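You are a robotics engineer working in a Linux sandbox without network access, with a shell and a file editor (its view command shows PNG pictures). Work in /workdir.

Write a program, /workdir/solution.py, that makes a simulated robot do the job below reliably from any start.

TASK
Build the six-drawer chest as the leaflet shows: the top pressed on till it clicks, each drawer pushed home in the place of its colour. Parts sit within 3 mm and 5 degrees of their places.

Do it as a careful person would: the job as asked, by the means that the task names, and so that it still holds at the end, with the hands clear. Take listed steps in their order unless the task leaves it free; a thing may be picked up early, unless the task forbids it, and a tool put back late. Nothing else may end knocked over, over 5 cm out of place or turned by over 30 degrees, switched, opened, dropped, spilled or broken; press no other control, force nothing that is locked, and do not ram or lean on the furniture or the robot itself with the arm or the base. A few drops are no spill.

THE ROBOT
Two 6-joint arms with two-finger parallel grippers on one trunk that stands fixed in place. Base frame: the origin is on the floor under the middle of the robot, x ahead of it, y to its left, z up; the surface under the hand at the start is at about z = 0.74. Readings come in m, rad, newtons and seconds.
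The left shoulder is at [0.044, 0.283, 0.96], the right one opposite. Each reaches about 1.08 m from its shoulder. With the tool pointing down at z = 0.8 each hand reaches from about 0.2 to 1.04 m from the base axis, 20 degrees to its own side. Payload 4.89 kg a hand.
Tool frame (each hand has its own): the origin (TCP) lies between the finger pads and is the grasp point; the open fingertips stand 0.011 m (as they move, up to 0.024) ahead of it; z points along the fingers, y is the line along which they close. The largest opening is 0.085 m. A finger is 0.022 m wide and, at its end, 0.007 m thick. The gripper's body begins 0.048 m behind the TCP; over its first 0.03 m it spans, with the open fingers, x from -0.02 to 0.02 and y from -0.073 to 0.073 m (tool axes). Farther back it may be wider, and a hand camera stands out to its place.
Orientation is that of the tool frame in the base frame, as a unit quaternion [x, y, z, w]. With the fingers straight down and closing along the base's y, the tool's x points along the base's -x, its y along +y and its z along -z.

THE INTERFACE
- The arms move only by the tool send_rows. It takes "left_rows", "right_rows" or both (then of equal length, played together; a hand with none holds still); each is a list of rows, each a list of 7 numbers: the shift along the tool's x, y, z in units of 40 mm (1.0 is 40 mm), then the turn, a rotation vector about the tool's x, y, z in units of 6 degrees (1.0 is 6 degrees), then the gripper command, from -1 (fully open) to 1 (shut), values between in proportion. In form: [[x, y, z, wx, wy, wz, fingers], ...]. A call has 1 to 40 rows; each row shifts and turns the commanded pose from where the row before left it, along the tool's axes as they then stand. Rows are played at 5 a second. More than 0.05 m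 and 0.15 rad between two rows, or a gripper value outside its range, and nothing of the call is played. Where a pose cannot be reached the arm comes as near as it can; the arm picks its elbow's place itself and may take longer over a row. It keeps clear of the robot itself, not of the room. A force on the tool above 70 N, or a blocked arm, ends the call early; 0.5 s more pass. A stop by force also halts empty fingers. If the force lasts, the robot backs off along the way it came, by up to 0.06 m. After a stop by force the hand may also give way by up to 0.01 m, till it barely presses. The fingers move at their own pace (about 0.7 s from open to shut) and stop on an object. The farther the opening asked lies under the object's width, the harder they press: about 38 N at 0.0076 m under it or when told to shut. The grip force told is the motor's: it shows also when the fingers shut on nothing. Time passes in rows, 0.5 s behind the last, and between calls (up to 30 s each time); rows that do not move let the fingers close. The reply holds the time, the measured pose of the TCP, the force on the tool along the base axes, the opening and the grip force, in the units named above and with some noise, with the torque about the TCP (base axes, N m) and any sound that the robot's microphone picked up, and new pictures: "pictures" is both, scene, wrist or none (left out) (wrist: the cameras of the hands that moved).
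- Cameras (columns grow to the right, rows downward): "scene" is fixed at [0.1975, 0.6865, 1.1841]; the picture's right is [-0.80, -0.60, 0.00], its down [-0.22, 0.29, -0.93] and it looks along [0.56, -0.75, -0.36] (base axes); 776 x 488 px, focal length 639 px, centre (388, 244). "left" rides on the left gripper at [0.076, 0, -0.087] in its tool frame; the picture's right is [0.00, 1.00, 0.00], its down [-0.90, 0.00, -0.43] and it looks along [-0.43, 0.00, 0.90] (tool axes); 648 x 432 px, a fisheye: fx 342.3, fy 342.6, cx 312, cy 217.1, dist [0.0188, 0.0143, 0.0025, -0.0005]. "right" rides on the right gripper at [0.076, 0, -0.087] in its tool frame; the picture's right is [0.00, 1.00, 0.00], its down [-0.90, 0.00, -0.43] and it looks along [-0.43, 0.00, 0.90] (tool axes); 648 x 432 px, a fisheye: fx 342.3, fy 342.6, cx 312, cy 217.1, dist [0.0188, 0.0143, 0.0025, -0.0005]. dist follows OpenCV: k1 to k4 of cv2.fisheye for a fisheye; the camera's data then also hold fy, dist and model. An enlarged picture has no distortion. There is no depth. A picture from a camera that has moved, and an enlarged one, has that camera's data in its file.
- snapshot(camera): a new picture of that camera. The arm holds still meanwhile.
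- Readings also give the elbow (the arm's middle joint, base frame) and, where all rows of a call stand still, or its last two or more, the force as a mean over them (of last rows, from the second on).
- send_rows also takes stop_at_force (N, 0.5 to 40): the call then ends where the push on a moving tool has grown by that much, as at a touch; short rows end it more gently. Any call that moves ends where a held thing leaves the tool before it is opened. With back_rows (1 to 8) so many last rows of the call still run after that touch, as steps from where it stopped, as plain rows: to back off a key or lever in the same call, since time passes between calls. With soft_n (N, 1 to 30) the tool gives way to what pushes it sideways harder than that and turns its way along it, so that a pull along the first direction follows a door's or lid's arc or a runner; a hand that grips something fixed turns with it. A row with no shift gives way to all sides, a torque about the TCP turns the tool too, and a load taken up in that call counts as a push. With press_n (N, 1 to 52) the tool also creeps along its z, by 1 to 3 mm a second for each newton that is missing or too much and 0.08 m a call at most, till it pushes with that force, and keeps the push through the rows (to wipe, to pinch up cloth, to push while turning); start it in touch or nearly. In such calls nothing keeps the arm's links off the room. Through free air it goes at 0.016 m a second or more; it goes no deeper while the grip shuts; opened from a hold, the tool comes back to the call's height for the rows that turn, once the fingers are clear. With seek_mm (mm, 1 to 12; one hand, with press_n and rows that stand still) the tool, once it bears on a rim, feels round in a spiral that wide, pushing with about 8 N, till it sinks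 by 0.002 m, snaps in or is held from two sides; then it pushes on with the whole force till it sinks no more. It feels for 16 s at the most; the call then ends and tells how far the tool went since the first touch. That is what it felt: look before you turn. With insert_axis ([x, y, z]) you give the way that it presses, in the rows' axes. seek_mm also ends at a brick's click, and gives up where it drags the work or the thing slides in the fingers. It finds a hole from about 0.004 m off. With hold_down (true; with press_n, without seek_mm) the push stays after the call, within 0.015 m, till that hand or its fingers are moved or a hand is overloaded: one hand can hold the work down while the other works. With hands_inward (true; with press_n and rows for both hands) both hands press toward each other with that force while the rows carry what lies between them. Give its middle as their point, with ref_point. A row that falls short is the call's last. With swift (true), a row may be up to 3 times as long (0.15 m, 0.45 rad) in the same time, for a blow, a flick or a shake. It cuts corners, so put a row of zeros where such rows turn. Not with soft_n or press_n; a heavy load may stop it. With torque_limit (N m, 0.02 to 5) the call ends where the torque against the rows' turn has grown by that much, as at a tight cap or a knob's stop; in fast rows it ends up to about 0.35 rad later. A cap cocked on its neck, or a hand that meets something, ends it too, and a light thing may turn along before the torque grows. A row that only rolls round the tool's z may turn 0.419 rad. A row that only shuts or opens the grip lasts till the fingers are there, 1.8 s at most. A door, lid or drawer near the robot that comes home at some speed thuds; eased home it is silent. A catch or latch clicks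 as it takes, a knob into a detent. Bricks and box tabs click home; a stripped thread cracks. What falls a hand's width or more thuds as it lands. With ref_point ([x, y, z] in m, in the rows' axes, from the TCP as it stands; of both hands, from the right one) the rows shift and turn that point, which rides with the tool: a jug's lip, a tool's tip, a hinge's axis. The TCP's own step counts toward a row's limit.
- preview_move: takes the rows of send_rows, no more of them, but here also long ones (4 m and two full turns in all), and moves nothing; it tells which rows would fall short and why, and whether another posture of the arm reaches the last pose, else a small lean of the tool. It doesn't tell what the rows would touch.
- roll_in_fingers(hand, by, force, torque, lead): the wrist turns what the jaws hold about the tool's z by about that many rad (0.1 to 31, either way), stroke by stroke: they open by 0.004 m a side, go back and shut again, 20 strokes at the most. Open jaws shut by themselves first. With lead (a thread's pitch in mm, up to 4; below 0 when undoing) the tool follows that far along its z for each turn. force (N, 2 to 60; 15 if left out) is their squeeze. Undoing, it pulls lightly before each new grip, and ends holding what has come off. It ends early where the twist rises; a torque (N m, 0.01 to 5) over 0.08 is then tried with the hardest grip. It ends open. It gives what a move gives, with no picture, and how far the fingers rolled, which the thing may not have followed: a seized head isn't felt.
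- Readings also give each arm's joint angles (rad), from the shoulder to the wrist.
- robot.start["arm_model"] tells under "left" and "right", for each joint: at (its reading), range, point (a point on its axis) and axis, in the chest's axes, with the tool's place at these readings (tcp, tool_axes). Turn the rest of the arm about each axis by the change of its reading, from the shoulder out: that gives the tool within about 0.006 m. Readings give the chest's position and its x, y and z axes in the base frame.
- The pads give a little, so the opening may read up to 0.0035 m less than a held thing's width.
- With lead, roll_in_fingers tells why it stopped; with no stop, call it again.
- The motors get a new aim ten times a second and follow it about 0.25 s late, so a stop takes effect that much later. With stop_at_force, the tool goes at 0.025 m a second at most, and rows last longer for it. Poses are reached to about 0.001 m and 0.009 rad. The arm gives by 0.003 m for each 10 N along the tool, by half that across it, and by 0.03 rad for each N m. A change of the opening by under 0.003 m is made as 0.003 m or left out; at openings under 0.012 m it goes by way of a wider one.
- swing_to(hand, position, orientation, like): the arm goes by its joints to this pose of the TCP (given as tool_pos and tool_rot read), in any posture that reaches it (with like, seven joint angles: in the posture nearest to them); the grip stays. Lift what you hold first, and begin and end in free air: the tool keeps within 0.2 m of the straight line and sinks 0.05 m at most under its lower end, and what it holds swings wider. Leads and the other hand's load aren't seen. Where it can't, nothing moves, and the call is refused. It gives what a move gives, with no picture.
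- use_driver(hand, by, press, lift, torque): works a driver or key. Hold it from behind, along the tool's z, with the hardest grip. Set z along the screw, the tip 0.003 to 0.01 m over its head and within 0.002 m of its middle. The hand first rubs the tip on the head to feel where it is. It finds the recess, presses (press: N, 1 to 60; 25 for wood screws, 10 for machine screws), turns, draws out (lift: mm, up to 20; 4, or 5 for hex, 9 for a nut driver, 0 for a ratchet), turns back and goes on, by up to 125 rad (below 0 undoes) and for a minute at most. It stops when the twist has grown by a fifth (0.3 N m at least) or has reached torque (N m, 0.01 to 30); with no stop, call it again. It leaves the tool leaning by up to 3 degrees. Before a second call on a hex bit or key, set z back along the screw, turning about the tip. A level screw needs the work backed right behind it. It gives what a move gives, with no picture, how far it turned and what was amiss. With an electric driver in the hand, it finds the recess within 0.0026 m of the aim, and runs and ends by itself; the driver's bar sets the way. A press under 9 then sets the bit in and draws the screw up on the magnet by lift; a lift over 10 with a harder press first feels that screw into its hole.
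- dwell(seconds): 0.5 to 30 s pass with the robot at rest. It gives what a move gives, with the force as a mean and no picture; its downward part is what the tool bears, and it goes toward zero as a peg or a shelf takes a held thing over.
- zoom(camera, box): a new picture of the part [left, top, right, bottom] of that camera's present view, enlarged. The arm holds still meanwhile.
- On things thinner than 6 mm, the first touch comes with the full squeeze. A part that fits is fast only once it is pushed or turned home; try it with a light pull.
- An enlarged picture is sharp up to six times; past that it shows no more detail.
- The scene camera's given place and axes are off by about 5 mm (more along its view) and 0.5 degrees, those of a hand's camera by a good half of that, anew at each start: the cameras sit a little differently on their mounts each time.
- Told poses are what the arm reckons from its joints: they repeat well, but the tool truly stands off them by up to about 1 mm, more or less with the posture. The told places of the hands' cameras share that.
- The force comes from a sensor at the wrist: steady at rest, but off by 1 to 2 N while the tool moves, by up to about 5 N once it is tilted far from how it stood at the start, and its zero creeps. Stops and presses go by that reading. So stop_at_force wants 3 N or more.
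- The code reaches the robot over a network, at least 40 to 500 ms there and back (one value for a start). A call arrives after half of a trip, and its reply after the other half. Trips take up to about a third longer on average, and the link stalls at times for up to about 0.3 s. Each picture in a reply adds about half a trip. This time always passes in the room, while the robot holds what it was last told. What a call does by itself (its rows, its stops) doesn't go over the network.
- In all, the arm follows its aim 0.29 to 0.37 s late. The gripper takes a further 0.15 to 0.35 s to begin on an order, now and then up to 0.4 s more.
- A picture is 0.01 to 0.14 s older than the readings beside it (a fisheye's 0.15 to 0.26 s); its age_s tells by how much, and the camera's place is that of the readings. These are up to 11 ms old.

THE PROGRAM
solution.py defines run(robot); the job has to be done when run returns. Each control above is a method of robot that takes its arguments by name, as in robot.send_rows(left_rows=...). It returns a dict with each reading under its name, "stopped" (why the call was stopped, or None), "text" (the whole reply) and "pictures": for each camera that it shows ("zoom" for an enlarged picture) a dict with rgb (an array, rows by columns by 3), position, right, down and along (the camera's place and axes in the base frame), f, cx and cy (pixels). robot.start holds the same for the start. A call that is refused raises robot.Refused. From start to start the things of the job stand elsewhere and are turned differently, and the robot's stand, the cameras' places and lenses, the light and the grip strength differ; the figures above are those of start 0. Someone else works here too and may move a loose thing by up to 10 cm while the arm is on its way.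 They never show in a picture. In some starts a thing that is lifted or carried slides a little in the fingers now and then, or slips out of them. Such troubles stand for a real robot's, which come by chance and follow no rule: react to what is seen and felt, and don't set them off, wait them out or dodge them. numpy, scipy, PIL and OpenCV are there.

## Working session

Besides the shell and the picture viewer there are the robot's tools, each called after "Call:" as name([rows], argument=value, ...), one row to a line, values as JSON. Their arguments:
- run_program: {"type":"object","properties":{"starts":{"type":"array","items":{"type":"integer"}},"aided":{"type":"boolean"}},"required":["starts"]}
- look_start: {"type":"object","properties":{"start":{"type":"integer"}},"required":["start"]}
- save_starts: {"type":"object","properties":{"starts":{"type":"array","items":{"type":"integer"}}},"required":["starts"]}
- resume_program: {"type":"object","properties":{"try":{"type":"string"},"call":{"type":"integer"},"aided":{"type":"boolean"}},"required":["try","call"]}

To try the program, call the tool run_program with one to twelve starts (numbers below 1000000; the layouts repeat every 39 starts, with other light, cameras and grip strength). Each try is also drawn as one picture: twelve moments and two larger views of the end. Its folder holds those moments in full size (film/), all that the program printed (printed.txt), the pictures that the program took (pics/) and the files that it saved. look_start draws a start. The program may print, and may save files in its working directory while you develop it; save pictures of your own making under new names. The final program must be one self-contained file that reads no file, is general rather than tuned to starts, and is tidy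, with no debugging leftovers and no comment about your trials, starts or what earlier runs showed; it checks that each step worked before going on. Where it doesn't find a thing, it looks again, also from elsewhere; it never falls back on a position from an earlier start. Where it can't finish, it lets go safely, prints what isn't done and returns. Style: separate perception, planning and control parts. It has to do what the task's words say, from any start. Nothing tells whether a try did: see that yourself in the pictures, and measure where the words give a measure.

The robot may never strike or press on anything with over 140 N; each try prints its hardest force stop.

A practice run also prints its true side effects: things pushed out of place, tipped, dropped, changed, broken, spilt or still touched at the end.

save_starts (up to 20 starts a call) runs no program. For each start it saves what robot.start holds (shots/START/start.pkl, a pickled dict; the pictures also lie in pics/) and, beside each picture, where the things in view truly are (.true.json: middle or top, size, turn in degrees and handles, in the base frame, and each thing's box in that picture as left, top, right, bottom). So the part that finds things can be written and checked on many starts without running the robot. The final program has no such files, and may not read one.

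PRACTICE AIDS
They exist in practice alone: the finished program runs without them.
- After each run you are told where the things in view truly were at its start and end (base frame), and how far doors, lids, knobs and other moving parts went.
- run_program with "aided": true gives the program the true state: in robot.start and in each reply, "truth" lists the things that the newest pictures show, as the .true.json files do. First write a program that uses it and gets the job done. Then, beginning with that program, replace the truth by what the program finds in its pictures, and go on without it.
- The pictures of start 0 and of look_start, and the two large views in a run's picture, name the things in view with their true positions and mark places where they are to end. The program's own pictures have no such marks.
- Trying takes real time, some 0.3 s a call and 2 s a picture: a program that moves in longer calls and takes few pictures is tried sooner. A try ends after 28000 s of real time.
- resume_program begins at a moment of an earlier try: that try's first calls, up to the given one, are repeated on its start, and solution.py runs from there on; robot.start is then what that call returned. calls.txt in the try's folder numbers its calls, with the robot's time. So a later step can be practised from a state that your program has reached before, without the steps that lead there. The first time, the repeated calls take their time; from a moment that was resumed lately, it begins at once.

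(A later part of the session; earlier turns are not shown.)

```bash
cd /workdir; cat src/p3_planning.py src/p4_control.py
```

```text
# ======================================================================================
# Planning
# ======================================================================================

class Reach:
    """The geometry of one arm: a turning base, two long links and three wrist joints."""

    SLACK = 10.0                    # kept back from the stretched-out arm
    ROLL_LIMIT = 168.0

    def __init__(self, model, chest_position):
        points, axes = 1000 * (np.array(model["point"]) + chest_position), np.array(model["axis"])
        flat = points - np.outer(points @ axes[1], axes[1])
        self.base = points[0]
        self.aside = (points[6] - points[0]) @ axes[1]
        self.links = np.linalg.norm(flat[3] - flat[1]), np.linalg.norm(flat[4] - flat[3])
        self.wrist_length = abs((points[6] - points[5]) @ axes[5])
        self.tool_length = (1000 * (np.array(model["tcp"]) + chest_position) - points[5]) @ model["tool_axes"][2]

    def posture(self, tool):
        """The base's turn, the end of the forearm, and the two bends of the wrist."""
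        last = tool[:3, 3] - self.tool_length * tool[:3, 2]
        x, y, _ = last - self.base
        swing = np.arctan2(y, x) - np.arcsin(self.aside / max(np.hypot(x, y), 200))
        normal = np.array([-np.sin(swing), np.cos(swing), 0])
        link = np.cross(tool[:3, 2], normal)
        first = last - self.wrist_length * link / np.linalg.norm(link)
        return np.degrees(swing), first - self.aside * normal, first, last

    def spare(self, tool):
        """How much farther the arm could stretch; negative where it cannot take the pose."""
        _, forearm_end, first, last = self.posture(tool)
        if -tool[:3, 0] @ (last - first) / self.wrist_length < np.cos(np.radians(self.ROLL_LIMIT)):
            return -1.0
        return sum(self.links) - self.SLACK - np.linalg.norm(forearm_end - self.base)

    def boxes(self, tool):
        """The forearm and the wrist."""
        _, forearm_end, first, last = self.posture(tool)
        span = forearm_end - self.base
        length = min(np.linalg.norm(span), sum(self.links))
        along = span / np.linalg.norm(span)
        upward = np.array([0, 0, 1]) - along[2] * along
        foot = (length ** 2 + self.links[0] ** 2 - self.links[1] ** 2) / (2 * length)
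        rise = np.sqrt(max(self.links[0] ** 2 - foot ** 2, 0))
        elbow = self.base + foot * along + rise * upward / np.linalg.norm(upward)
        rods = []
        for start, end in ((elbow, forearm_end), (forearm_end, first), (first, last)):
            rod_length = np.linalg.norm(end - start)
            placed = pose(start, Rotation.align_vectors([end - start], [(0, 0, 1)])[0].as_matrix())
            rods.append(Boxes.spanning([((-45, 45), (-45, 45), (-55, rod_length + 45))]).at(placed))
        return Boxes.joined(rods)

    def between(self, start, end, step, angle_step):
        """Poses along a straight line, turning the way round that the wrist allows."""
        def coordinates(tool):
            lean = Rotation.align_vectors([tool[:3, 2]], [(0, 0, -1)])[0]
            swing = self.posture(tool)[0]
            yaw = heading(pose(rotation=lean.inv().as_matrix()) @ tool @ turn(y=180))
            return np.array([*tool[:3, 3], *lean.as_rotvec(degrees=True), swing + wrap(yaw - swing)])

        first = coordinates(start)
        change = coordinates(end) - first
        angle = np.linalg.norm(change[3:6]) + abs(change[6])
        count = int(max(np.linalg.norm(change[:3]) / step, angle / angle_step) - 1e-6) + 1
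        return [pose(each[:3]) @ turn(*each[3:6]) @ tool_pose((0, 0, 0), each[6], 0)
                for each in first + np.outer(np.arange(1, count + 1) / count, change)]


def plan_route(reach, start, goal, clearance, margin=14.0):
    """Corner poses of a free way from start to goal: straight, over the top or by a detour; else None."""
    def raised(tool, height):
        corner = shift(z=max(height - tool[2, 3], 0)) @ tool
        inward = (reach.base - tool[:3, 3]) * (1, 1, 0)
        for _ in range(20):
            if reach.spare(corner) < 0:
                corner = pose(10 * inward / np.linalg.norm(inward)) @ corner
        return corner

    def free(first, last):
        tools = reach.between(first, last, 12, 4)
        for tool in tools[::-4] + tools:
            needed = min(margin, *(room - 0.5 + 0.15 * max(np.linalg.norm(tool[:3, 3] - end[:3, 3]) - 40, 0)
                                   for end, room in ends))
            if reach.spare(tool) < least_spare or clearance(tool) < needed:
                return False
        return True

    ends = [(start, clearance(start)), (goal, clearance(goal))]
    least_spare = min(reach.spare(start), 0) - 3
    if reach.spare(goal) < 0:
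        return None
    if free(start, goal):
        return [goal]
    for height in min(start[2, 3], goal[2, 3]) + np.arange(40, 480, 40):
        corners = [start, raised(start, height), raised(goal, height), goal]
        if all(free(*leg) for leg in (corners[1:3], corners[:2], corners[2:])):
            return corners[1:]
    return detour(reach, start, goal, free)


def detour(reach, start, goal, free, tries=250):
    """Grows free ways out of both ends, through random corners above the line between them, till two meet."""
    def nearest(ways):
        return ways[:1] + sorted(ways[1:], key=lambda way: np.linalg.norm(offset(way[-1], corner)[0]))[:3]

    dice = np.random.default_rng(0)
    line = reach.between(start, goal, 20, 10)
    outward, back = [[start]], [[goal]]
    for _ in range(tries):
        place, stance = (line[dice.choice((0, -1, dice.integers(len(line))))] for _ in range(2))
        corner = pose(place[:3, 3] + dice.uniform((-140, -180, 20), (100, 180, 240)), stance[:3, :3])
        joins = [next((way for way in nearest(ways) if free(way[-1], corner)), None) for ways in (outward, back)]
        if all(joins):
            return [*joins[0][1:], corner, *joins[1][::-1]]
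        for ways, way in zip((outward, back), joins):
            if way:
                ways.append([*way, corner])
    return None


def viewing_pose(target, yaw, pitch, distance):
    """The tool pose that puts the target in the part of the picture which the fingers leave free."""
    tool = tool_pose((0, 0, 0), yaw, pitch)
    return pose(target - transform(tool, np.array([76, 0, -87]) + distance * np.array([-0.2, 0, 0.98]))) @ tool


def most_different(tools, count):
    """Some of the poses, turned as far from one another as they can be."""
    chosen = tools[:1]
    while len(chosen) < min(count, len(tools)):
        chosen.append(max(tools, key=lambda tool: min(np.linalg.norm(offset(tool, each)[1]) for each in chosen)))
    return chosen


TABLE_HEIGHT = 740.0
BOARD_THICKNESS = 12.0
# The bench stands in a corner: the two walls and the window with its sill, relative to the frame.
ROOM = Boxes.spanning([((-2000, 600), (-900, -720), (-750, 1500)), ((420, 600), (-900, 1500), (-750, 1500)),
                       ((-2000, -456), (-720, -512), (540, 1500))])


class Scene:
    """What is known to stand on the table."""

    def __init__(self):
        self.frame = None
        self.datum = None           # the frame's pose as the survey found it
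        self.parts = []
        self.colours = None         # of the drawers, by row from the bottom and column from the left
        self.leaflet = Boxes.spanning([])
        self.stands = Boxes.spanning([])
        self.surveyed = False

    @property
    def bodies(self):
        return [self.frame, *self.parts] if self.frame else []

    @property
    def board_height(self):
        return self.frame.pose[2, 3] if self.frame else TABLE_HEIGHT + BOARD_THICKNESS

    def without(self, *bodies):
        return [body for body in self.bodies if body not in bodies]

    def built_in(self, *ignored):
        return [part for part in self.parts if part.seat is not None and part not in ignored]

    def loose(self, *ignored):
        return [part for part in self.parts if part.seat is None and part not in ignored]

    def chest(self, *ignored):
        """The frame with what is built into it, as one body."""
        return Body(assembled(self.built_in(*ignored)), self.datum)

    def move_frame(self, frame_pose):
        self.frame.pose = frame_pose
        for part in self.built_in():
            part.pose = frame_pose @ part.seat

    def free_places(self, places, drawers, *spaces):
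        """Those of the places where one of the drawers would lie clear of all else, and of the spaces."""
        ignored = drawers if len(drawers) == 1 else ()
        taken = Boxes.joined([self.stands, self.leaflet, *spaces, *(body.hull for body in self.without(*ignored))])
        return [place for place in places if DRAWER.hull.at(place).clearance(taken) > 6]

    @property
    def walls(self):
        return ROOM.at(self.frame.pose) if self.frame else Boxes.spanning([])

    def obstacles(self, *ignored):
        """The table and what is on it; till the survey is done, all that could stand there."""
        height = self.board_height + (0 if self.surveyed else 255)
        table = Boxes.spanning([((450, 1400), (-1000, 1000), (500, height))])
        return Boxes.joined([table, self.leaflet, *(body.hull for body in self.without(*ignored))])


@dataclass
class Step:
    """One part to build in: its seat relative to the frame, and the height of the opening above the seat."""
    title: str
    shape: Shape
    seat: np.ndarray
    colour: str = "grey"
    headroom: float = np.inf

    @property
    def outward(self):
        """The way out of the seat."""
        return np.array((-1, 0, 0) if self.shape in (SHELF, DRAWER) else (0, 0, 1))

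    def suits(self, part):
        return (part.shape, part.colour) == (self.shape, self.colour)


def leaflet_steps(colours):
    """The steps in the leaflet's order, with the drawers' colours by row and column."""
    sides = list(zip(("left", "right"), COLUMNS))
    steps = [Step(f"the {side} upright", UPRIGHT, shift(-1.5, y, FLOOR))
             for side, y in zip(("right", "middle", "left"), POST_ROWS)]
    steps.append(Step("the back sheet", BACK, shift(54.6, 0, FLOOR) @ turn(z=90)))
    steps.append(Step("the top", TOP, shift(z=POST_TOP)))
    for row, z in zip(("lower", "upper"), RIB_TOPS):
        steps += [Step(f"the {row} {side} shelf", SHELF, shift(FRONT + 1, y, z)) for side, y in sides]
    floors, ceilings = (FLOOR, *np.add(RIB_TOPS, SHELF_THICKNESS)), (*np.subtract(RIB_TOPS, LIP), POST_TOP)
    for row, pair, floor, ceiling in zip(("bottom", "middle", "top"), colours, floors, ceilings):
        steps += [Step(f"the {row} {side} drawer", DRAWER, shift(FRONT, y, floor), colour, ceiling - floor)
                  for (side, y), colour in zip(sides, pair)]
    return steps


def feeding_path(step):
    """Poses, relative to the seat, that feed a shelf or a drawer in as far as the fingers can follow.

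    A shelf goes in well above its ribs. A drawer has little room under the lip of the shelf
    above: tilted, it tucks its upper rear edge under the lip, and then lifts the lower one in.
    """
    if step.shape is SHELF:
        return [shift(-out, 0, 7) for out in (134, 120, 28)]
    low = min(step.headroom - 31.5, 2.0)
    return [shift(x, 0, z) @ turn(y=tilt) @ shift(-112) for x, z, tilt in (
        (-26, low, 10), (-11, low, 10), (-2.2, low, 10), (-2.2, 1.9, 10), (4, 1.7, 5), (14, 1.2, 0), (69, 1.2, 0))]


def way_in(step):
    """Poses, relative to the seat, through which a hand has to be able to carry the step's part."""
    if step.shape in (SHELF, DRAWER):
        return feeding_path(step)
    return [shift(z=z) for z in {UPRIGHT: (0, 134), BACK: (40, 134), TOP: (0, 25)}[step.shape]]


def spare_places():
    """Places on the board where a drawer can wait, relative to the frame."""
    return [shift(x, y) @ turn(z=yaw) @ shift(-52) for yaw in (0, -45, -90)
            for y in (*range(-160, -440, -20), 65, -65) for x in (-160, -110, -60, 0)]


def lane(step):
    """The space in front of an opening that a part and the fingers need, relative to the frame."""
    return Boxes.spanning([((-170, 0), (-52, 52), (-12, 60))]).at(step.seat)


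@dataclass(eq=False)
class Grip:
    """A way to hold a part: the tool's pose relative to it, its width between the pads, and the opening before."""
    tool: np.ndarray
    width: float
    opening: float


UPRIGHT_GRIP = Grip(tool_pose((0, 0, 113), 0, 45), 9, 32)
# The back sheet leaves its rack held by one end of its upper edge, and goes into the frame held by the other.
BACK_GRIPS = Grip(tool_pose((-45, 0, 120), 0, 45), 3, 32), Grip(tool_pose((33, 0, 120), 180, 50), 3, 32)


def top_grip(side, pitch):
    return Grip(tool_pose((-1.4, 0, 37), 90 * side, pitch), 14, 45)


def shelf_grip(pitch):
    """Across the front end, with the fingertips just clear of the board."""
    depth = fingertip(55) * np.cos(np.radians(pitch)) + 11 * np.sin(np.radians(pitch))
    return Grip(tool_pose((5, 0, depth + 3.5 - RISER_HEIGHT), 0, pitch), 55.2, 68)


def drawer_grip(along, yaw, pitch, opening=66):
    return Grip(tool_pose((along, 0, 30), yaw, pitch), 53.8, opening)


def drawer_grips():
    """The ways to hold a drawer only to move it: across its body, else by one wall."""
    across = [drawer_grip(along, yaw, pitch, opening) for along, yaw, pitch, opening
              in itertools.product((25, 55, 90), (0, 180), (0, 15, 30), (68, 61))]
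    by_side = [Grip(tool_pose((55, side * 25.65, 36), yaw, pitch), 2.5, 16)
               for side, yaw, pitch in itertools.product((-1, 1), (0, 180), (0, 20))]
    by_back = [Grip(tool_pose((109, 0, 36), yaw, pitch), 6, 20) for yaw, pitch in itertools.product((-90, 90), (0, 15))]
    return across, by_side + by_back


def squared(part_pose, tool, grip):
    """Where a part goes when the pads close on it: square to them and midway between them."""
    in_hand = inverse(tool) @ part_pose
    normal = in_hand[:3, :3] @ grip.tool[:3, 1]
    motion = pose(rotation=Rotation.align_vectors([(0, 1, 0)], [normal])[0].as_matrix())
    in_hand = motion @ in_hand
    in_hand[1, 3] -= transform(in_hand, grip.tool[:3, 3])[1]
    return tool @ in_hand


def pushing_poses(shape):
    """Ways for the shut fingers to touch a part so as to push it home, relative to the part."""
    def corner_at(point, yaw, pitch):
        return tool_pose(point, yaw, pitch) @ shift(11 * np.sign(pitch), 0, -fingertip(0))

    if shape is SHELF:
        return [corner_at((0, 0, -1), 0, 35)]
    if shape is DRAWER:
        return [corner_at((KNOB[0][0], 0, np.mean(KNOB[2])), 0, 35)]
    point, yaws = ((-1.4, 0, 36), (90, -90)) if shape is TOP else ((0, 0, 118), (0, 180))
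    return [tool_pose(point, yaw, pitch) @ shift(-11 * np.sign(pitch), 0, -fingertip(0))
            for pitch in (0, 12, 24, 36) for yaw in yaws]
# ======================================================================================
# Control
# ======================================================================================

class Arm:
    """One arm with its gripper and camera."""

    def __init__(self, robot, hand):
        self.robot, self.hand = robot, hand
        self.side = 1 if hand == "left" else -1
        self.reach = Reach(robot.start["arm_model"][hand], robot.start["chest position"])
        self.clicks = 0             # how many were heard during this arm's moves
        self._read(robot.start)
        self.aim = self.tool        # the commanded pose, from which the next row starts
        self.command = -1.0
        self.camera = Camera(robot, hand, self.tool)
        self.held = None
        self.in_hand = None         # the held part's pose relative to the tool
        self.grip = None
        self.taken_from = None      # where the held part rested
        self.dice = np.random.default_rng(1)

    def _read(self, reply):
        def value(name):
            return np.asarray(reply[f"{self.hand}_{name}"], float)

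        self.tool = pose(1000 * value("tool_pos"), Rotation.from_quat(value("tool_rot")).as_matrix())
        self.force = value("mean force" if f"{self.hand}_mean force" in reply else "ft_force")
        self.opening = float(np.clip(1000 * value("finger_gap"), 0, FULL_OPENING))
        self.clicks += any(sound in reply["text"].partition("heard:")[2] for sound in ("snap", "click"))

    def hold(self, body):
        self.held, self.in_hand = body, inverse(self.tool) @ body.pose

    def tool_for(self, part_pose):
        """The tool pose that puts the held part there."""
        return part_pose @ inverse(self.in_hand)

    def from_own_side(self, sheet_pose):
        """The pose of the held sheet, turned end for end if that brings the hand to its own side."""
        return max(sheet_pose, sheet_pose @ turn(z=180), key=lambda each: self.side * self.tool_for(each)[1, 3])

    def boxes(self, tool=None, opening=None):
        tool = self.tool if tool is None else tool
        gripper = gripper_boxes(self.opening if opening is None else opening)
        return Boxes.joined([gripper.at(tool), self.reach.boxes(tool)])

    def _send(self, rows, aim, **options):
        """Plays rows that end at aim; gives the reason if the robot stopped them."""
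        try:
            reply = self.robot.send_rows(**{f"{self.hand}_rows": rows}, pictures="none", **options)
        except self.robot.Refused as refusal:
            raise Trouble(f"a move of the {self.hand} arm was refused: {refusal}") from refusal
        self._read(reply)
        self.aim = self.tool if reply["stopped"] else aim
        debug_reply(self, reply)  # DBG
        if self.held:
            self.held.pose = self.tool @ self.in_hand
            too_thin_to_tell = self.grip.width < 7
            if "left the tool" in reply["text"] if too_thin_to_tell else self.opening < self.grip.width - 5:
                part, self.held = self.held, None
                raise Lost(part, self.hand)
        return reply["stopped"]

    def _play(self, poses, **options):
        for start in range(0, len(poses), 40):
            tools = [self.aim, *poses[start:start + 40]]
            steps = np.array([np.concatenate(offset(*pair)) for pair in zip(tools, tools[1:])])
            steps = np.where(np.abs(steps) < 1e-6, 0, steps / (40, 40, 40, 6, 6, 6))
            stopped = self._send([[*step, self.command] for step in steps.tolist()], tools[-1], **options)
            if stopped:
                return stopped
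        return None

    def _path(self, corners, step, angle_step, pause):
        poses = [self.aim]
        for corner in corners:
            poses += self.reach.between(poses[-1], corner, step, angle_step) + [corner] * pause
        return poses[1:] + poses[-1:] * (2 - pause)

    def move(self, *corners, step=None):
        """Goes through free air along straight lines."""
        step = step or (30 if self.held else 45)
        stopped = self._play(self._path(corners, step, min(step / 5, 8), 1))
        if stopped:
            raise Trouble(f"the {self.hand} arm was stopped: {stopped}")
        distance, angle = offset(self.aim, self.tool)
        if np.linalg.norm(distance) > 10:
            self.aim = self.tool
            raise Trouble(f"the {self.hand} arm fell short by {np.linalg.norm(distance):.0f} mm")
        # Each landing scatters a little; only the part of the error that lasts is taken into the aim.
        share = 1.0 if np.linalg.norm(distance) > 1.5 or np.linalg.norm(angle) > 0.7 else 0.25
        self.aim = self.aim @ pose(share * distance) @ turn(*share * angle)

    def feel(self, *corners, force, step):
        """Goes along straight lines till it meets something; tells whether it did."""
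        return bool(self._play(self._path(corners, step, max(step / 3, 0.4), 0), stop_at_force=force))

    def press(self, way, force):
        """Aims so far into what the tool touches, then eases off again."""
        start = self.aim
        self.feel(pose(way) @ start, force=force, step=2)
        self._play(self._path([start], 5, 1, 0))

    def settle(self, part_pose, points, tolerance, tries=10):
        """Brings points of the held part to within tolerance (its own axes) of where part_pose has them.

        The joints stick, so that small corrections do nothing: the arm steps off and lands afresh.
        """
        for attempt in range(tries):
            if attempt:
                signs = self.dice.choice((-1, 1), 3)
                aside = self.tool_for(part_pose @ shift(-1.5, 1.5 * signs[0], 1.5)) @ turn(*0.5 * signs)
                self.move(aside, self.tool_for(part_pose), step=10)
            else:
                self.move(self.tool_for(part_pose), step=10)
            error = transform(inverse(part_pose) @ self.held.pose, points) - points
            if (np.abs(error) <= np.multiply(tolerance, 1 + 0.1 * attempt)).all():
                break
        debug_print("  settled after", attempt + 1, error.round(2).tolist())  # DBG

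    def set_opening(self, opening):
        self.command = float(np.clip(1 - 2 * opening / FULL_OPENING, -1, 1))
        self._send([[0.0] * 6 + [self.command]], self.aim)

    def grasp(self, part, grip):
        self.set_opening(0)
        if abs(self.opening - grip.width + 1) > 4:
            self.set_opening(grip.opening)
            raise Trouble(f"the {self.hand} hand did not close on the {part.name}")
        self.grip, self.taken_from = grip, part.pose
        part.pose = squared(part.pose, self.tool, grip)
        self.hold(part)

    def let_go(self, opening):
        self.held = None
        self.set_opening(opening)
```

```bash
cd /workdir; cat src/p5_job.py src/p6_handle.py
```

```text
# ======================================================================================
# The job
# ======================================================================================

KIT = {DRAWER: 6, UPRIGHT: 3, BACK: 1, TOP: 1, SHELF: 4}


class Cell:
    """Both arms and the scene: safe travel, and looking at things."""

    def __init__(self, robot):
        self.robot = robot
        self.arms = {hand: Arm(robot, hand) for hand in ("left", "right")}
        self.left, self.right = self.arms.values()
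        self.scene = Scene()

    @property
    def clicks(self):
        return self.left.clicks + self.right.clicks

    def other(self, arm):
        return self.right if arm is self.left else self.left

    def clearance_for(self, arm):
        """A function that tells how clear the arm and its load would be at a tool pose."""
        obstacles = Boxes.joined([self.scene.obstacles(arm.held), self.scene.walls])
        neighbour = self.other(arm).boxes()

        def clearance(tool):
            load = [arm.held.shape.hull.at(tool @ arm.in_hand)] if arm.held else []
            moving = Boxes.joined([arm.boxes(tool), *load])
            return min(moving.clearance(obstacles), moving.clearance(neighbour) - 15)
        return clearance

    def route(self, arm, goal):
        return plan_route(arm.reach, arm.aim, goal, self.clearance_for(arm))

    def travel(self, arm, goal):
        corners = self.route(arm, goal)
        if corners is None and not self.other(arm).held:
            self.park(self.other(arm))
            corners = self.route(arm, goal)
        if corners is None:
            raise Trouble(f"the {arm.hand} arm has no free way to {goal[:3, 3].round()}")
        arm.move(*corners)

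    def home(self, arm):
        """Where an arm waits: out of the other's way, and the right one clear of the window."""
        middle = self.scene.frame.pose[1, 3] if self.scene.frame else 0
        return tool_pose((470, middle + (500 if arm is self.left else -280), 1120), 0, 0)

    def park(self, arm):
        home = self.home(arm)
        if np.linalg.norm(offset(arm.tool, home)[0]) > 10:
            corners = self.route(arm, home)
            if corners is None:
                raise Trouble(f"the {arm.hand} arm has no free way back")
            arm.move(*corners)

    def look(self, arm, points):
        blockers = Boxes.joined(gripper_boxes(each.opening).at(each.tool) for each in self.arms.values())
        return arm.camera.look(arm.tool, points, blockers)

    def viewpoints(self, arm, target, distances, yaw, pitch):
        """The poses from which the arm can view the target, the near ones in the given direction first."""
        clearance = self.clearance_for(arm)
        choices = sorted(itertools.product(spread(90, 15), range(0, 60, 10), distances),
                         key=lambda each: np.hypot((each[0] - yaw) / 2, each[1] - pitch) + each[2] / 4)
        tools = (viewing_pose(target, *choice) for choice in choices)
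        return (tool for tool in tools if arm.reach.spare(tool) > 10 and clearance(tool) > 15)

    def go_to_view(self, arm, target, distance, yaw=0, pitch=10):
        for tool in itertools.islice(self.viewpoints(arm, target, distance + np.array([0, 45, 90]), yaw, pitch), 10):
            corners = self.route(arm, tool)
            if corners:
                return arm.move(*corners)
        raise Trouble(f"the {arm.hand} camera finds no place to view {np.round(target)} from")

    def view_region(self, arm, middle, half_size, yaw=0, pitch=10):
        """A picture of a level rectangle."""
        self.go_to_view(arm, middle, 430, yaw, pitch)
        return self.look(arm, middle + grid((-1, 1), (-1, 1), (0,)) * (*half_size, 0))

    def nearer_arm(self, point):
        return self.left if point[1] > 0 else self.right


class Survey:
    """Finds the frame, calibrates the cameras on it, finds the parts and reads the leaflet."""

    def __init__(self, cell):
        self.cell, self.scene = cell, cell.scene

    def run(self):
        for _ in range(3):
            try:
                self.find_frame()
                self.calibrate()
                self.read_leaflet()
                self.find_parts()
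                break
            except Trouble as trouble:
                print(f"The survey: {trouble}")
        else:
            raise Trouble("the survey did not succeed")
        stands = [Boxes.spanning([span]).at(part.pose) for part in self.scene.parts for span in STANDS.get(part.shape, ())]
        self.scene.stands = Boxes.joined(stands)

    def find_frame(self):
        cell = self.cell
        for y, yaw in ((-80, 0), (160, 0), (-260, 0), (-80, 30), (160, -30)):
            middle = np.array([820, y, self.scene.board_height])
            arm = cell.nearer_arm(middle)
            cell.park(cell.other(arm))
            view = cell.view_region(arm, middle + (0, 0, 50), (160, 200), yaw)
            poses = level_poses(FRAME, [view], middle, (160, 200), spread(20, 5))
            found = find(FRAME, [view], poses, 1, arm_error=(3, 0.3))
            if found:
                self.scene.frame = found[0]
                return
        raise Trouble("the chest's frame is not to be seen")

    def calibrate(self):
        """Views the frame from several sides, which tells both its place and the cameras' mounting."""
        cell, frame = self.cell, self.scene.frame
        middle = transform(frame.pose, (0, 0, 65))
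        views = []
        for arm in (cell.right, cell.left):
            cell.park(cell.other(arm))
            tools = most_different(list(cell.viewpoints(arm, middle, [360], 0, 0)), 4)
            for tool in sorted(tools, key=lambda each: -arm.side * heading(each @ turn(y=180)), reverse=True):
                cell.travel(arm, tool)
                views.append(cell.look(arm, frame.hull.corners()))
        freedom = {frame: ((6, 6, 6, FIXED, FIXED, 2), (0, 0, 0))}
        refine(views, [frame], freedom, (4, 4, *COARSE_TO_FINE, 0.12), arm_error=(0.3, 0.03), mount_error=(6, 0.4))
        debug_print("frame", describe(frame.pose), [round(support(frame, [view]), 2) for view in views])  # DBG
        debug_print("mounts", [describe(arm.camera.mount_error) for arm in cell.arms.values()])  # DBG
        if min(support(frame, views[:4]), support(frame, views[4:])) < FOUND:
            raise Trouble("the pictures of the frame do not agree")
        self.scene.datum = frame.pose

    def read_leaflet(self):
        """Reads the drawers' colours from two places, which also tells where the leaflet stands."""
        cell, frame = self.cell, self.scene.frame
        readings, sightlines = [], []
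        for y, yaw in ((-250, 0), (-250, -30), (-400, 0), (-100, 0), (-250, 30), (100, 0), (300, 0), (300, 30)):
            middle = transform(frame.pose, (150, y, 40))
            arm = cell.nearer_arm(middle)
            cell.park(cell.other(arm))
            cell.go_to_view(arm, middle, 330, yaw, 30)
            wide = cell.look(arm, middle + np.array([(0, -170, -40), (0, 170, 60)]))
            glimpse = read_leaflet(wide, least_fill=0.1)
            if not glimpse:
                continue
            spot = wide.pose[:3, 3] + 330 * wide.ray(glimpse[1])
            close = cell.look(arm, spot + np.array([(0, -55, 0), (0, 55, 0)]))
            reading = read_leaflet(close, least_fill=0.3)
            if reading:
                readings.append(reading[0])
                sightlines.append((close.pose[:3, 3], close.ray(reading[1])))
                if readings.count(reading[0]) == 2:
                    drawing = triangulate(sightlines)
                    self.scene.colours = reading[0]
                    self.scene.leaflet = Boxes.spanning([((-25, 200), (-190, 190), (-50, 220))]).at(pose(drawing))
                    debug_print("leaflet", reading[0], drawing.round())  # DBG
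                    return
        raise Trouble("the leaflet's drawing of the finished chest cannot be read")

    def find_parts(self):
        """Looks all over the board, from other sides as long as a loose part is missing."""
        cell, scene = self.cell, self.scene
        scene.parts = scene.built_in()
        scene.surveyed = False
        views = []
        for yaw, x in ((0, -80), (35, -40), (-35, -120), (0, -180)):
            for y in (-380, -220, -40, 180, 340):
                middle = transform(scene.frame.pose, (x, y, 20))
                arm = cell.nearer_arm(middle)
                cell.park(cell.other(arm))
                views.append(cell.view_region(arm, middle, (170, 170), yaw))
            missing = self.search(views)
            if not missing:
                break
            print("Not seen so far:", ", ".join(missing))
        scene.surveyed = True

    def search(self, views):
        """Adds the parts that the views show and the scene lacks; gives the names of those still missing."""
        scene, missing = self.scene, []
        for shape, count in KIT.items():
            count -= sum(part.shape is shape for part in scene.parts)
            if count:
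                middle = transform(scene.frame.pose, (-70, 0, RISER_HEIGHT if shape is SHELF else 0))
                found = []
                for yaws in (spread(180, 5)[:-1],) if shape is DRAWER else (spread(15, 5), spread(90, 5)[:-1]):
                    if len(found) < count:
                        poses = level_poses(shape, views, middle, (220, 520), heading(scene.frame.pose) + yaws)
                        found += find(shape, views, poses, count - len(found), scene.bodies + found)
                scene.parts += found
                missing += [shape.name] * (count - len(found))
                debug_print("found", [(each.name, describe(inverse(scene.frame.pose) @ each.pose)) for each in found])  # DBG
        return missing
class Handler:
    """Takes parts up, measures them in the fingers, hands them over and puts them down."""

    HOVER = 55.0

    def __init__(self, cell):
        self.cell, self.scene = cell, cell.scene

    def room(self, arm, tool, opening, part):
        """How clear the arm would be of the scene, but for the part, and of the other arm at its home."""
        boxes, other = arm.boxes(tool, opening), self.cell.other(arm)
        return min(boxes.clearance(self.scene.obstacles(part)), boxes.clearance(self.scene.walls) - 14,
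                   boxes.clearance(other.boxes(self.cell.home(other))) - 35)

    def ease_at(self, arm, part, tools, opening):
        """How easily the arm can work on the part at the tool poses; negative if it cannot."""
        spare = min(arm.reach.spare(tool) for tool in tools)
        if spare < 0:
            return spare
        return min(spare / 8, min(self.room(arm, tool, opening, part) for tool in tools) - 1, 6)

    def ease(self, arm, part, grip, places):
        """How easily the arm can take the part by this grip and bring it to the places."""
        ease = self.ease_at(arm, part, [shift(z=z) @ part.pose @ grip.tool for z in (0, 18, 36, self.HOVER)], grip.opening)
        if ease > 0 and places:
            ease = min(ease, self.ease_at(arm, part, [place @ grip.tool for place in places], grip.width + 10))
        return ease

    def easiest(self, parts, grips, places):
        """The arm, part and grip that suit best, or None; of equals, the arm on whose side the part lies."""
        ways = list(itertools.product(self.cell.arms.values(), parts, grips))
        eases = [self.ease(*way, places) * (1 + way[0].side * way[1].centre[1] / 5000) for way in ways]
        debug_print("  eases", np.round(eases, 1).tolist() if len(eases) < 20 else max(eases))  # DBG
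        return ways[np.argmax(eases)] if ways and max(eases) > 0 else None

    def still_there(self, arm, part):
        """Looks at a resting part once more; tells whether it is where it was thought to be."""
        view, others = self.cell.look(arm, part.hull.corners()), self.scene.without(part)
        seen = Body(part.shape, part.pose)
        refine([view], [seen], resting_freedom(seen), COARSE_TO_FINE, others)
        rating = support(seen, [view], others, least=0.1)
        debug_print("  still there", part.name, round(rating, 2), describe(inverse(part.pose) @ seen.pose))  # DBG
        debug_draw("there " + part.name, [view], [seen], others)  # DBG
        if rating >= FOUND:
            if len(part.shape.marks):
                right_way_round(seen, [view], others)
            part.pose = seen.pose
        return rating >= FOUND

    def close_in(self, arm, part, grip):
        """From above the part, goes down and grips it."""
        goal = part.pose @ grip.tool
        above = shift(z=arm.tool[2, 3] - goal[2, 3]) @ goal
        arm.move(above)
        if arm.feel(goal, force=6, step=5):
            arm.move(above, step=15)
            raise Trouble(f"the fingers met something on their way down to the {part.name}")
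        arm.grasp(part, grip)

    def pick(self, arm, part, grip):
        cell, planned = self.cell, part.pose
        cell.park(cell.other(arm))
        arm.set_opening(grip.opening)
        cell.travel(arm, shift(z=self.HOVER) @ part.pose @ grip.tool)
        if not self.still_there(arm, part) or np.linalg.norm(offset(planned, part.pose)[0]) > 10:
            raise Trouble(f"the {part.name} is no longer where it was")
        self.close_in(arm, part, grip)
        arm.move(shift(z=self.HOVER) @ arm.aim, step=12)
        self.gauge(arm, part.hull.corners())

    def release(self, arm, opening, away):
        arm.let_go(opening)
        arm.move(pose(away) @ arm.aim, step=15)

    def lower(self, arm, place):
        """Brings the held part from above to a place near the board, feeling for what may have come to lie there."""
        above = arm.tool_for(shift(z=max(self.scene.board_height + 48 - place[2, 3], 0)) @ place)
        self.cell.travel(arm, above)
        if arm.feel(arm.tool_for(place), force=5, step=5):
            arm.move(above, step=15)
            raise Trouble(f"the {arm.held.name} met something on its way down")

    def put_down(self, arm, place):
        part = arm.held
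        self.lower(arm, shift(z=RACK_HEIGHT + 6) @ place)
        self.measure(arm, part.hull.corners())
        arm.settle(shift(z=RACK_HEIGHT + 4) @ place, part.shape.inner[[0, -1]], (1, 0.5, 1.5))
        self.set_down(arm, place[2, 3])

    def set_down(self, arm, height):
        """Lowers the held part straight down till it rests, at that height at the lowest, and lets go."""
        part = arm.held
        arm.feel(shift(z=height - 1 - part.pose[2, 3]) @ arm.aim, force=4, step=3)
        self.release(arm, arm.grip.opening, (0, 0, self.HOVER))
        part.pose = shift(*part.pose[:2, 3], height) @ turn(z=heading(part.pose))

    def put_back(self, arm):
        """Returns the held part to where it was taken from, through the other hand if it came that way."""
        if arm.grip is BACK_GRIPS[1]:
            arm = self.hand_over(arm, BACK_GRIPS[0])
        self.put_down(arm, arm.taken_from)

    def hand_over(self, giver, grip):
        """Passes the back sheet to the other hand, which grips it from the other end; gives that hand."""
        cell, part, taker = self.cell, giver.held, self.cell.other(giver)
        meeting = giver.from_own_side(shift(650, 0, self.scene.board_height + 150) @ turn(z=90))
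        cell.travel(giver, giver.tool_for(meeting))
        taker.set_opening(grip.opening)
        cell.go_to_view(taker, part.centre, 300, 30 * giver.side, 40)
        self.gauge(giver, part.hull.corners(), taker)
        cell.travel(giver, giver.tool_for(meeting))
        cell.travel(taker, shift(z=self.HOVER) @ part.pose @ grip.tool)
        self.close_in(taker, part, grip)
        taker.taken_from = giver.taken_from
        self.release(giver, giver.grip.opening, (0, 0, self.HOVER))
        cell.park(giver)
        return taker

    def gauge(self, arm, points, helper=None, places=()):
        """Measures the held part, and checks that, as it sits in the fingers, it can be brought to the places."""
        part = arm.held
        if not self.measure(arm, points, helper):
            raise Trouble(f"the {part.name} is not seen where the fingers should have it")
        for tool in map(arm.tool_for, places):
            if arm.reach.spare(tool) < -Reach.SLACK / 2 or self.room(arm, tool, arm.opening, part) < 0:
                raise Trouble(f"the {part.name} sits askew in the fingers")

    def measure(self, arm, points, helper=None):
        """Measures the held part against the chest, in pictures of the given points; tells whether it was seen."""
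        part, scene, chest = arm.held, self.scene, self.scene.chest()
        views = [self.cell.look(each, points) for each in (arm, helper) if each]
        seen = Body(part.shape, part.pose)
        rating = fit_held(seen, arm.tool, chest, views, scene.loose(part))
        debug_print("  gauge", part.name, round(rating, 2), "moved", describe(inverse(part.pose) @ seen.pose), "frame", describe(chest.pose))  # DBG
        debug_print("        part in frame", describe(inverse(chest.pose) @ seen.pose))  # DBG
        debug_draw("gauge " + part.name, views, [seen, chest], scene.loose(part))  # DBG
        if rating >= FOUND:
            scene.move_frame(chest.pose)
            part.pose = seen.pose
            arm.hold(part)
        return rating >= FOUND

    def move_drawer(self, drawers, places):
        """Puts one of the drawers at the first of the places that a hand can bring it to, and gives it."""
        for grips in drawer_grips():
            able = [drawer for drawer in drawers if self.easiest([drawer], grips, [])]
            for place in places if able else ():
                way = self.easiest(able, grips, [place, shift(z=self.HOVER) @ place])
                if way:
                    self.pick(*way)
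                    self.put_down(way[0], place)
                    return way[1]
        raise Trouble(f"no hand can move a {drawers[0].name} from where it lies")
```

```bash
cd /workdir; cat src/p7_build.py src/dbg.py
```

```text
class Builder:
    """Carries out the steps of the leaflet."""

    ATTEMPTS = 6
    SEATED = 2.0                    # the most that a part may be seen to stand out of its seat

    def __init__(self, robot):
        self.cell = Cell(robot)
        self.scene, self.survey, self.handler = self.cell.scene, Survey(self.cell), Handler(self.cell)
        self.done = {}              # for each finished step's title, the arm and the part
        self.clicks_before_top = 0

    def at(self, relative):
        return self.scene.frame.pose @ relative

    def carry_out(self, step):
        """Builds one part in; after trouble it frees the hands, looks at all parts afresh and tries again."""
        arm = part = None
        for attempt in range(self.ATTEMPTS):
            try:
                if attempt:
                    self.stand_down()
                if part is None or part.seat is None:
                    if attempt:
                        self.survey.find_parts()
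                    arm, part = self.set_in(step)
                self.bring_home(arm, part, step)
                self.done[step.title] = arm, part
                return
            except Trouble as trouble:
                print(f"{step.title}: {trouble}")
                debug_print("TROUBLE", trouble)  # DBG
                if STOP_AT_TROUBLE: raise  # DBG
                if isinstance(trouble, Lost):
                    self.scene.parts.remove(trouble.part)
        raise Trouble(f"{step.title} did not go in")

    def set_in(self, step):
        """Fetches a part and leaves it in or on its place; gives the arm and the part."""
        fetch, insert = {UPRIGHT: (self.fetch_upright, self.insert_plate), BACK: (self.fetch_back, self.insert_plate),
                         TOP: (self.fetch_top, self.insert_top), SHELF: (self.fetch_shelf, self.feed_in),
                         DRAWER: (self.fetch_drawer, self.feed_in)}[step.shape]
        if not any(step.suits(part) for part in self.scene.loose()):
            raise Trouble("the part for it is not to be seen")
        arm = fetch(step)
        part = arm.held
        checkpoint(self.cell, "fetched")  # DBG
        try:
            insert(arm, step)
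        except Lost as lost:
            if np.linalg.norm(offset(self.at(step.seat), part.pose)[0]) > 125:
                raise
            print(f"{step.title}: {lost} at its place")
            self.handler.release(arm, arm.grip.opening, 70 * step.outward)
        return arm, part

    def stand_down(self):
        """Puts back what a hand holds, and brings both hands away from the work."""
        for arm in self.cell.arms.values():
            if arm.held:
                self.handler.put_back(arm)
        for arm in self.cell.arms.values():
            self.cell.park(arm)

    def withdraw(self):
        """Ends with empty hands, clear of the work; a part that cannot be put back is set down where it is."""
        for _ in range(3):
            try:
                return self.stand_down()
            except Trouble as trouble:
                print(f"On withdrawing: {trouble}")
            for arm in self.cell.arms.values():
                with contextlib.suppress(Trouble):
                    if arm.held:
                        self.handler.set_down(arm, self.scene.board_height)

    def inspect(self, steps):
        """Looks at every drawer once more, and pushes home one that has come out."""
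        for step in steps:
            if step.shape is DRAWER:
                arm, part = self.done.pop(step.title)
                self.cell.park(self.cell.other(arm))
                self.bring_home(arm, part, step)
                self.done[step.title] = arm, part

    def fetch(self, step, grips, parts=None, places=None):
        """Takes up a part for the step by one of the grips, such that it can be carried in; gives the arm or None."""
        parts = parts or [part for part in self.scene.loose() if step.suits(part)]
        places = [self.at(step.seat) @ place for place in way_in(step)] if places is None else places
        way = self.handler.easiest(parts, grips, places)
        if way:
            self.handler.pick(*way)
        return way and way[0]

    def fetch_upright(self, step):
        return self.needed(self.fetch(step, [UPRIGHT_GRIP]))

    def fetch_back(self, step):
        """The hand that reaches the rack passes the sheet to the one that reaches the back of the frame."""
        giver = self.needed(self.fetch(step, BACK_GRIPS[:1], places=[]))
        return self.handler.hand_over(giver, BACK_GRIPS[1])

    def fetch_top(self, step):
        return self.needed(self.fetch(step, [top_grip(side, pitch) for side in (-1, 1) for pitch in (0, 12, 24)]))

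    def fetch_shelf(self, step):
        self.clear_lane(step)
        return self.needed(self.fetch(step, [shelf_grip(35)]))

    def fetch_drawer(self, step):
        """A drawer that no hand can take the right way round is first put down in front of the chest."""
        grips = [drawer_grip(18, 0, 25, opening) for opening in (68, 61)]
        drawers = self.clear_lane(step) or [part for part in self.scene.loose() if step.suits(part)]
        arm = self.fetch(step, grips, drawers)
        if not arm:
            places = [self.at(shift(-160, -10) @ turn(z=yaw) @ shift(-52)) for yaw in (0, 25, -25, 50, -50)]
            drawer = self.handler.move_drawer(drawers, self.scene.free_places(places, drawers))
            arm = self.fetch(step, grips, [drawer])
        return self.needed(arm)

    @staticmethod
    def needed(arm):
        if not arm:
            raise Trouble("no hand can take the part where it lies and bring it to its place")
        return arm

    def clear_lane(self, step):
        """Moves aside the drawers that lie in front of the step's opening, but for one that is to go in there."""
        space = lane(step).at(self.scene.frame.pose)
        blocking = [part for part in self.scene.loose() if part.shape is DRAWER and part.hull.clearance(space) < 0]
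        wanted = [part for part in blocking if step.suits(part)][:1]
        for drawer in blocking:
            if drawer not in wanted:
                places = self.scene.free_places([self.at(place) for place in spare_places()], [drawer], space)
                self.handler.move_drawer([drawer], places)
        return wanted

    def insert_plate(self, arm, step):
        part, handler = arm.held, self.handler
        seat = step.seat if step.shape is UPRIGHT else inverse(self.scene.frame.pose) @ arm.from_own_side(self.at(step.seat))
        self.thread(arm, seat, [self.at(seat) @ place for place in way_in(step)])
        # The fingers cannot follow the back sheet quite to the floor; it slides down the last bit by itself.
        lowest = -1.5 if step.shape is UPRIGHT else next(
            (z for z in range(40) if handler.room(arm, arm.tool_for(self.at(seat) @ shift(z=z)), 14, part) > 1.5), 40)
        met = arm.feel(arm.tool_for(self.at(seat) @ shift(z=lowest)), force=8, step=5)
        debug_print("  down", lowest, met, describe(inverse(self.at(seat)) @ part.pose), arm.force)  # DBG
        handler.release(arm, arm.grip.width + 12, (0, 0, 40))

    def thread(self, arm, seat, places):
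        """Threads the held plate into its two grooves, one corner after the other."""
        part, helper = arm.held, self.cell.other(arm)
        half = part.shape.solid.halves[:, 0].max()
        corners = np.array([(-half, 0, 0), (half, 0, 0)])
        hand_end = np.sign(arm.grip.tool[0, 3] - 1)
        tilt = np.degrees(1.75 / half)

        def entering(along, aside, height, tilt):
            """The plate over the grooves, with the corner under the hand lower than the other."""
            return (self.at(seat) @ shift(-hand_end * along, aside, POST_TOP - FLOOR + height)
                    @ about((hand_end * half, 0, 0), turn(y=hand_end * tilt)))

        self.cell.travel(arm, arm.tool_for(entering(0, 0, 18, tilt)))
        across = -helper.side * (80 if part.shape is UPRIGHT else 40)
        self.cell.go_to_view(helper, entering(0, 0, 30, 0)[:3, 3], 300, across, 40)
        region = transform(entering(0, 0, 0, 0), grid((-half - 15, half + 15), (-15, 15), (-30, 125)))
        self.handler.gauge(arm, region, helper, places)
        for aside in (0, 0, 0.4, -0.4, 0.8, -0.8):
            arm.move(arm.tool_for(entering(0.7, aside, 4, tilt)), step=10)
            self.handler.gauge(arm, region, helper, places)
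            arm.settle(entering(0.7, aside, 3, tilt), corners, (0.4, 0.25, 0.6))
            stages = ((0.7, -4.5, tilt), (-0.7, -4.5, tilt), (-0.3, -7, 0), (0, -20, 0))
            met = arm.feel(*(arm.tool_for(entering(along, aside, height, lean)) for along, height, lean in stages), force=3.5, step=1)
            debug_print("  threaded", not met, transform(inverse(entering(0, 0, 0, 0)) @ part.pose, corners).round(2).tolist(), arm.force)  # DBG
            if not met:
                return
            arm.move(shift(z=entering(0, 0, 8, 0)[2, 3] - part.pose[2, 3]) @ arm.aim, step=4)
            self.handler.gauge(arm, region, helper, places)
        raise Trouble(f"the {part.name} does not go into its grooves")

    def insert_top(self, arm, step):
        """Lowers the top onto its two pins."""
        part, helper = arm.held, self.cell.other(arm)
        holes = grid((-57.3,), (-65.8, 65.8), (0,))
        region = transform(self.at(step.seat), grid((-65, 65), (-85, 85), (-50, 25)))
        self.cell.travel(arm, arm.tool_for(self.at(step.seat) @ shift(z=24)))
        self.cell.go_to_view(helper, self.at(step.seat)[:3, 3], 300, -80 * helper.side, 40)
        self.clicks_before_top = self.cell.clicks
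        for x, y in ((0, 0), (0, 0), (0.6, 0), (-0.6, 0), (0, 0.6), (0, -0.6)):
            self.handler.gauge(arm, region, helper, [self.at(step.seat)])
            arm.settle(self.at(step.seat) @ shift(x, y, 11), holes, (0.5, 0.5, 1))
            arm.feel(arm.tool_for(self.at(step.seat) @ shift(x, y, -2)), force=5, step=1)
            debug_print("  down", describe(inverse(self.at(step.seat)) @ part.pose), arm.force)  # DBG
            self.handler.gauge(arm, region, helper)
            if np.abs(transform(inverse(self.at(step.seat)) @ part.pose, holes) - holes).max() < 3:
                return self.handler.release(arm, arm.grip.opening, (0, 0, 40))
            arm.move(shift(z=15) @ arm.aim, step=5)
        raise Trouble("the top does not go onto its pins")

    def feed_in(self, arm, step):
        """Feeds a shelf or a drawer into its opening, as far as the fingers can follow."""
        part = arm.held
        start, ready, *inward = feeding_path(step)
        region = transform(self.at(step.seat), grid((-110, 0), (-60, 60), (-12, 75)))
        self.handler.lower(arm, self.at(step.seat) @ start)
        for aside, higher in ((0, 0), (0, 0), (0, 1), (0, -1), (0.8, 0), (-0.8, 0)):
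            self.handler.gauge(arm, region, places=[self.at(step.seat) @ place for place in way_in(step)])
            opening = self.at(step.seat) @ shift(0, aside, higher)
            arm.settle(opening @ ready, grid((0, 112), (0,), (0,)), (1, 0.5, 0.7))
            met = arm.feel(*(arm.tool_for(opening @ place) for place in inward), force=4, step=3)
            debug_print("  slid", met, describe(inverse(self.at(step.seat)) @ part.pose), arm.force)  # DBG
            if not met:
                arm.feel(shift(z=0.3 - inward[-1][2, 3] - higher) @ arm.aim, force=3, step=2)
                return self.handler.release(arm, arm.grip.opening, (-70, 0, 10))
            arm.move(shift(x=(opening @ start)[0, 3] - part.pose[0, 3]) @ arm.aim, step=5)
        raise Trouble(f"the {part.name} does not go into its opening")

    def standing_out(self, arm, part, step):
        """Looks how far a part stands out of its seat."""
        scene, seat = self.scene, self.at(step.seat)
        expected = float(np.clip(offset(seat, part.pose)[0] @ step.outward, 0, 70))
        distances = [0 if part.shape is BACK else expected, *range(0, 72, 8)]
        outline = part.shape.edges[:, :3]
        outer_end = outline[outline @ step.outward > (outline @ step.outward).max() - 45]
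        region = np.vstack([transform(seat @ pose(out * step.outward), outer_end) for out in (-25, expected + 25)])
        for yaw, pitch in ((-20 * arm.side, 20), (0, 35), (20 * arm.side, 20), (-45 * arm.side, 35)):
            self.cell.go_to_view(arm, region.mean(0), 260, yaw, pitch)
            chest, seen = scene.chest(part), Body(part.shape, seat)
            views = [self.cell.look(arm, region)]
            rating = fit_inserted(seen, step.seat, step.outward, distances, chest, views, scene.loose(part))
            distance, angle = offset(chest.pose @ step.seat, seen.pose)
            out = distance @ step.outward
            debug_print("  seat", part.name, round(rating, 2), describe(inverse(chest.pose @ step.seat) @ seen.pose), "frame", describe(chest.pose))  # DBG
            debug_draw("seat " + part.name, views, [seen, chest], scene.loose(part))  # DBG
            if rating >= FOUND and np.linalg.norm(distance - out * step.outward) < 2.8 and np.linalg.norm(angle) < 4:
                part.seat = step.seat @ pose(out * step.outward * (out > self.SEATED))
                scene.move_frame(chest.pose)
                return out
        part.seat = None
        raise Trouble(f"the {part.name} is not seen in its place")

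    def top_clicked(self):
        return self.cell.clicks > self.clicks_before_top

    def bring_home(self, arm, part, step):
        """Pushes a part till it is seen to sit in its place, and the top till it clicks as well."""
        for attempt in range(4):
            out = self.standing_out(arm, part, step)
            if out <= self.SEATED and (part.shape is not TOP or self.top_clicked()):
                return
            self.push(arm, part, step, out, attempt)
        raise Trouble(f"the {part.name} does not go home")

    def push(self, arm, part, step, out, attempt):
        """Pushes a part home with the shut fingers, harder at each attempt."""
        def tool(distance):
            return self.at(step.seat) @ pose(distance * step.outward) @ touch

        touch = max(pushing_poses(part.shape), key=lambda each: round(min(
            self.handler.ease_at(arm, part, [self.at(step.seat) @ pose(distance * step.outward) @ each
                                             for distance in (0, out + 20)], 0), 2), 1))
        arm.set_opening(0)
        self.cell.travel(arm, tool(out + 20))
        arm.feel(tool(3), force=5 + 3 * attempt, step=4)
        met = arm.feel(tool(-0.7), force=4 + 3 * attempt, step=1)
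        debug_print("  pushed", met, (inverse(self.at(step.seat)) @ arm.tool @ inverse(touch))[:3, 3].round(1), arm.force)  # DBG
        if part.shape is TOP and not self.top_clicked():
            arm.press((0, 0, -15 - 4 * attempt), force=40)
        part.pose = self.at(step.seat)
        arm.move(tool(55), step=15)
        arm.set_opening(68)


def run(robot):
    robot = debug_robot(robot)  # DBG
    builder = Builder(robot)
    steps = []
    try:
        if STATE: restore(builder, STATE)  # DBG
        else:  # DBG
            builder.survey.run()
        checkpoint(builder.cell, "surveyed")  # DBG
        steps = leaflet_steps(builder.scene.colours)
        for step in steps:
            if step.title in builder.done: continue  # DBG
            debug_print("STEP", step.title, step.colour)  # DBG
            builder.carry_out(step)
            checkpoint(builder.cell, "placed")  # DBG
        builder.inspect(steps)
    except Trouble as trouble:
        print(f"Stopping: {trouble}")
        if STOP_AT_TROUBLE: raise  # DBG
    builder.withdraw()
    left_over = [step.title for step in steps if step.title not in builder.done] if steps else ["the whole chest"]
    print(f"Not done: {', '.join(left_over)}" if left_over else "The chest is built.")
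import time as _time
_T0 = _time.time()
def debug_print(*a):
    with open("log.txt", "a") as f: print(f"[{_time.time()-_T0:4.0f}]", *a, file=f)
def describe(m):
    return "(%.2f %.2f %.2f | %.2f %.2f %.2f)" % (*m[:3, 3], *Rotation.from_matrix(m[:3, :3]).as_euler("xyz", degrees=True))
_N = [0]
def overlay(view, bodies, others=()):
    im = ((view.rgb[:, :, ::-1] / 255.) ** 0.8 * 255).astype(np.uint8).copy()
    for b in bodies:
        s = Sighting(view, b, [*bodies, *others])
        if not len(s.edges): continue
        pts, across, off, st, w = s.measure(0.2)
        ok = ((np.abs(off) < 1.6 * w[:, None]) & (st > 0)).any(1)
        for q, k in zip(view.project(pts)[0], ok):
            cv2.circle(im, tuple(((q - 0.5) * 16).astype(int)), 8, (0, 255, 0) if k else (255, 0, 255), -1, cv2.LINE_AA, 4)
    return im
def debug_draw(tag, views, bodies, others=()):
    _N[0] += 1
    cv2.imwrite(f"d{_N[0]:03d}_{tag.replace(' ', '_')}.jpg", np.hstack([overlay(v, bodies, others) for v in views]), [cv2.IMWRITE_JPEG_QUALITY, 92])
import pickle as _pickle, base64 as _b64
VERBOSE = [False]
def debug_reply(arm, reply):
    extra = [l for l in reply["text"].split("\n") if not l.startswith(("left_", "right_", "time:", "chest ", "left joints allow", "right joints allow"))]
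    extra = [l for l in extra if not l.startswith("stops so far")]
    if any("leant" in l for l in extra): print("LEANT", arm.robot.n, extra)
    if VERBOSE[0] or extra or reply["stopped"]:
        d, a = offset(arm.aim, arm.tool)
        debug_print(f"    #{arm.robot.n} t={reply['time']:.0f}", arm.hand, arm.tool[:3, 3].round(1), "err", (arm.tool[:3, 3] - arm.aim[:3, 3]).round(1), a.round(1), "F", arm.force.round(1), "T", reply[arm.hand + "_ft_torque"], "gap", round(arm.opening, 1), "|", " / ".join(extra)[:400])
class Counting:
    def __init__(s, robot, n=0):
        s._r = robot; s.n = n; s.start = dict(robot.start); s.Refused = robot.Refused; s.last = robot.start
    def __getattr__(s, name):
        f = getattr(s._r, name)
        def call(*a, **k):
            s.n += 1; s.last = f(*a, **k); return s.last
        return call
SHAPES = lambda: {s.name: s for s in (FRAME, UPRIGHT, BACK, TOP, SHELF, DRAWER)}
def checkpoint(b, tag):
    sc = b.scene; bodies = sc.bodies
    st = dict(n=b.robot.n, tag=tag, bodies=[(x.shape.name, x.pose, x.colour, x.seat) for x in bodies], colours=sc.colours, datum=sc.datum, stands=(sc.stands.centres, sc.stands.axes, sc.stands.halves),
              leaflet=(sc.leaflet.centres, sc.leaflet.axes, sc.leaflet.halves), model=b.robot.start["arm_model"], taken={h: a.taken_from for h, a in b.arms.items()},
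              arms={h: (a.aim, a.command, a.camera.mount_error, bodies.index(a.held) if a.held else None, a.in_hand, a.grip and (a.grip.tool, a.grip.width, a.grip.opening)) for h, a in b.arms.items()})
    _pickle.dump(st, open(f"state_{b.robot.n:04d}.pkl", "wb"))
    debug_print(f"CHECKPOINT call {b.robot.n} t={b.robot.last.get('time')} {tag}")
def restore(builder, st):
    b = builder.cell
    bodies = [Body(SHAPES()[n], p, c, s) for n, p, c, s in st["bodies"]]
    sc = b.scene; sc.frame, sc.parts, sc.colours, sc.leaflet, sc.surveyed = bodies[0], bodies[1:], st["colours"], Boxes(*st["leaflet"]), True
    sc.datum = st.get("datum", sc.frame.pose)
    if "stands" in st: sc.stands = Boxes(*st["stands"])
    for h, (aim, cmd, me, held, inh, grip) in st["arms"].items():
        a = b.arms[h]; a.aim, a.command, a.camera.mount_error, a.in_hand = aim, cmd, me, inh
        a.grip = grip and next((g for g in BACK_GRIPS if np.allclose(g.tool, grip[0])), Grip(*grip))
        a.taken_from = st.get("taken", {}).get(h)
        a.held = bodies[held] if held is not None else None
    for step in leaflet_steps(sc.colours):
        for part in sc.built_in():
            if part.shape is step.shape and np.linalg.norm(part.seat[:3, 3] - step.seat[:3, 3]) < 6:
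                part.seat = step.seat; builder.done[step.title] = b.right, part
STATE = None
STOP_AT_TROUBLE = False
def debug_robot(robot):
    r = Counting(robot, STATE["n"] if STATE else 0)
    if STATE: r.start["arm_model"] = STATE["model"]
    return r
```

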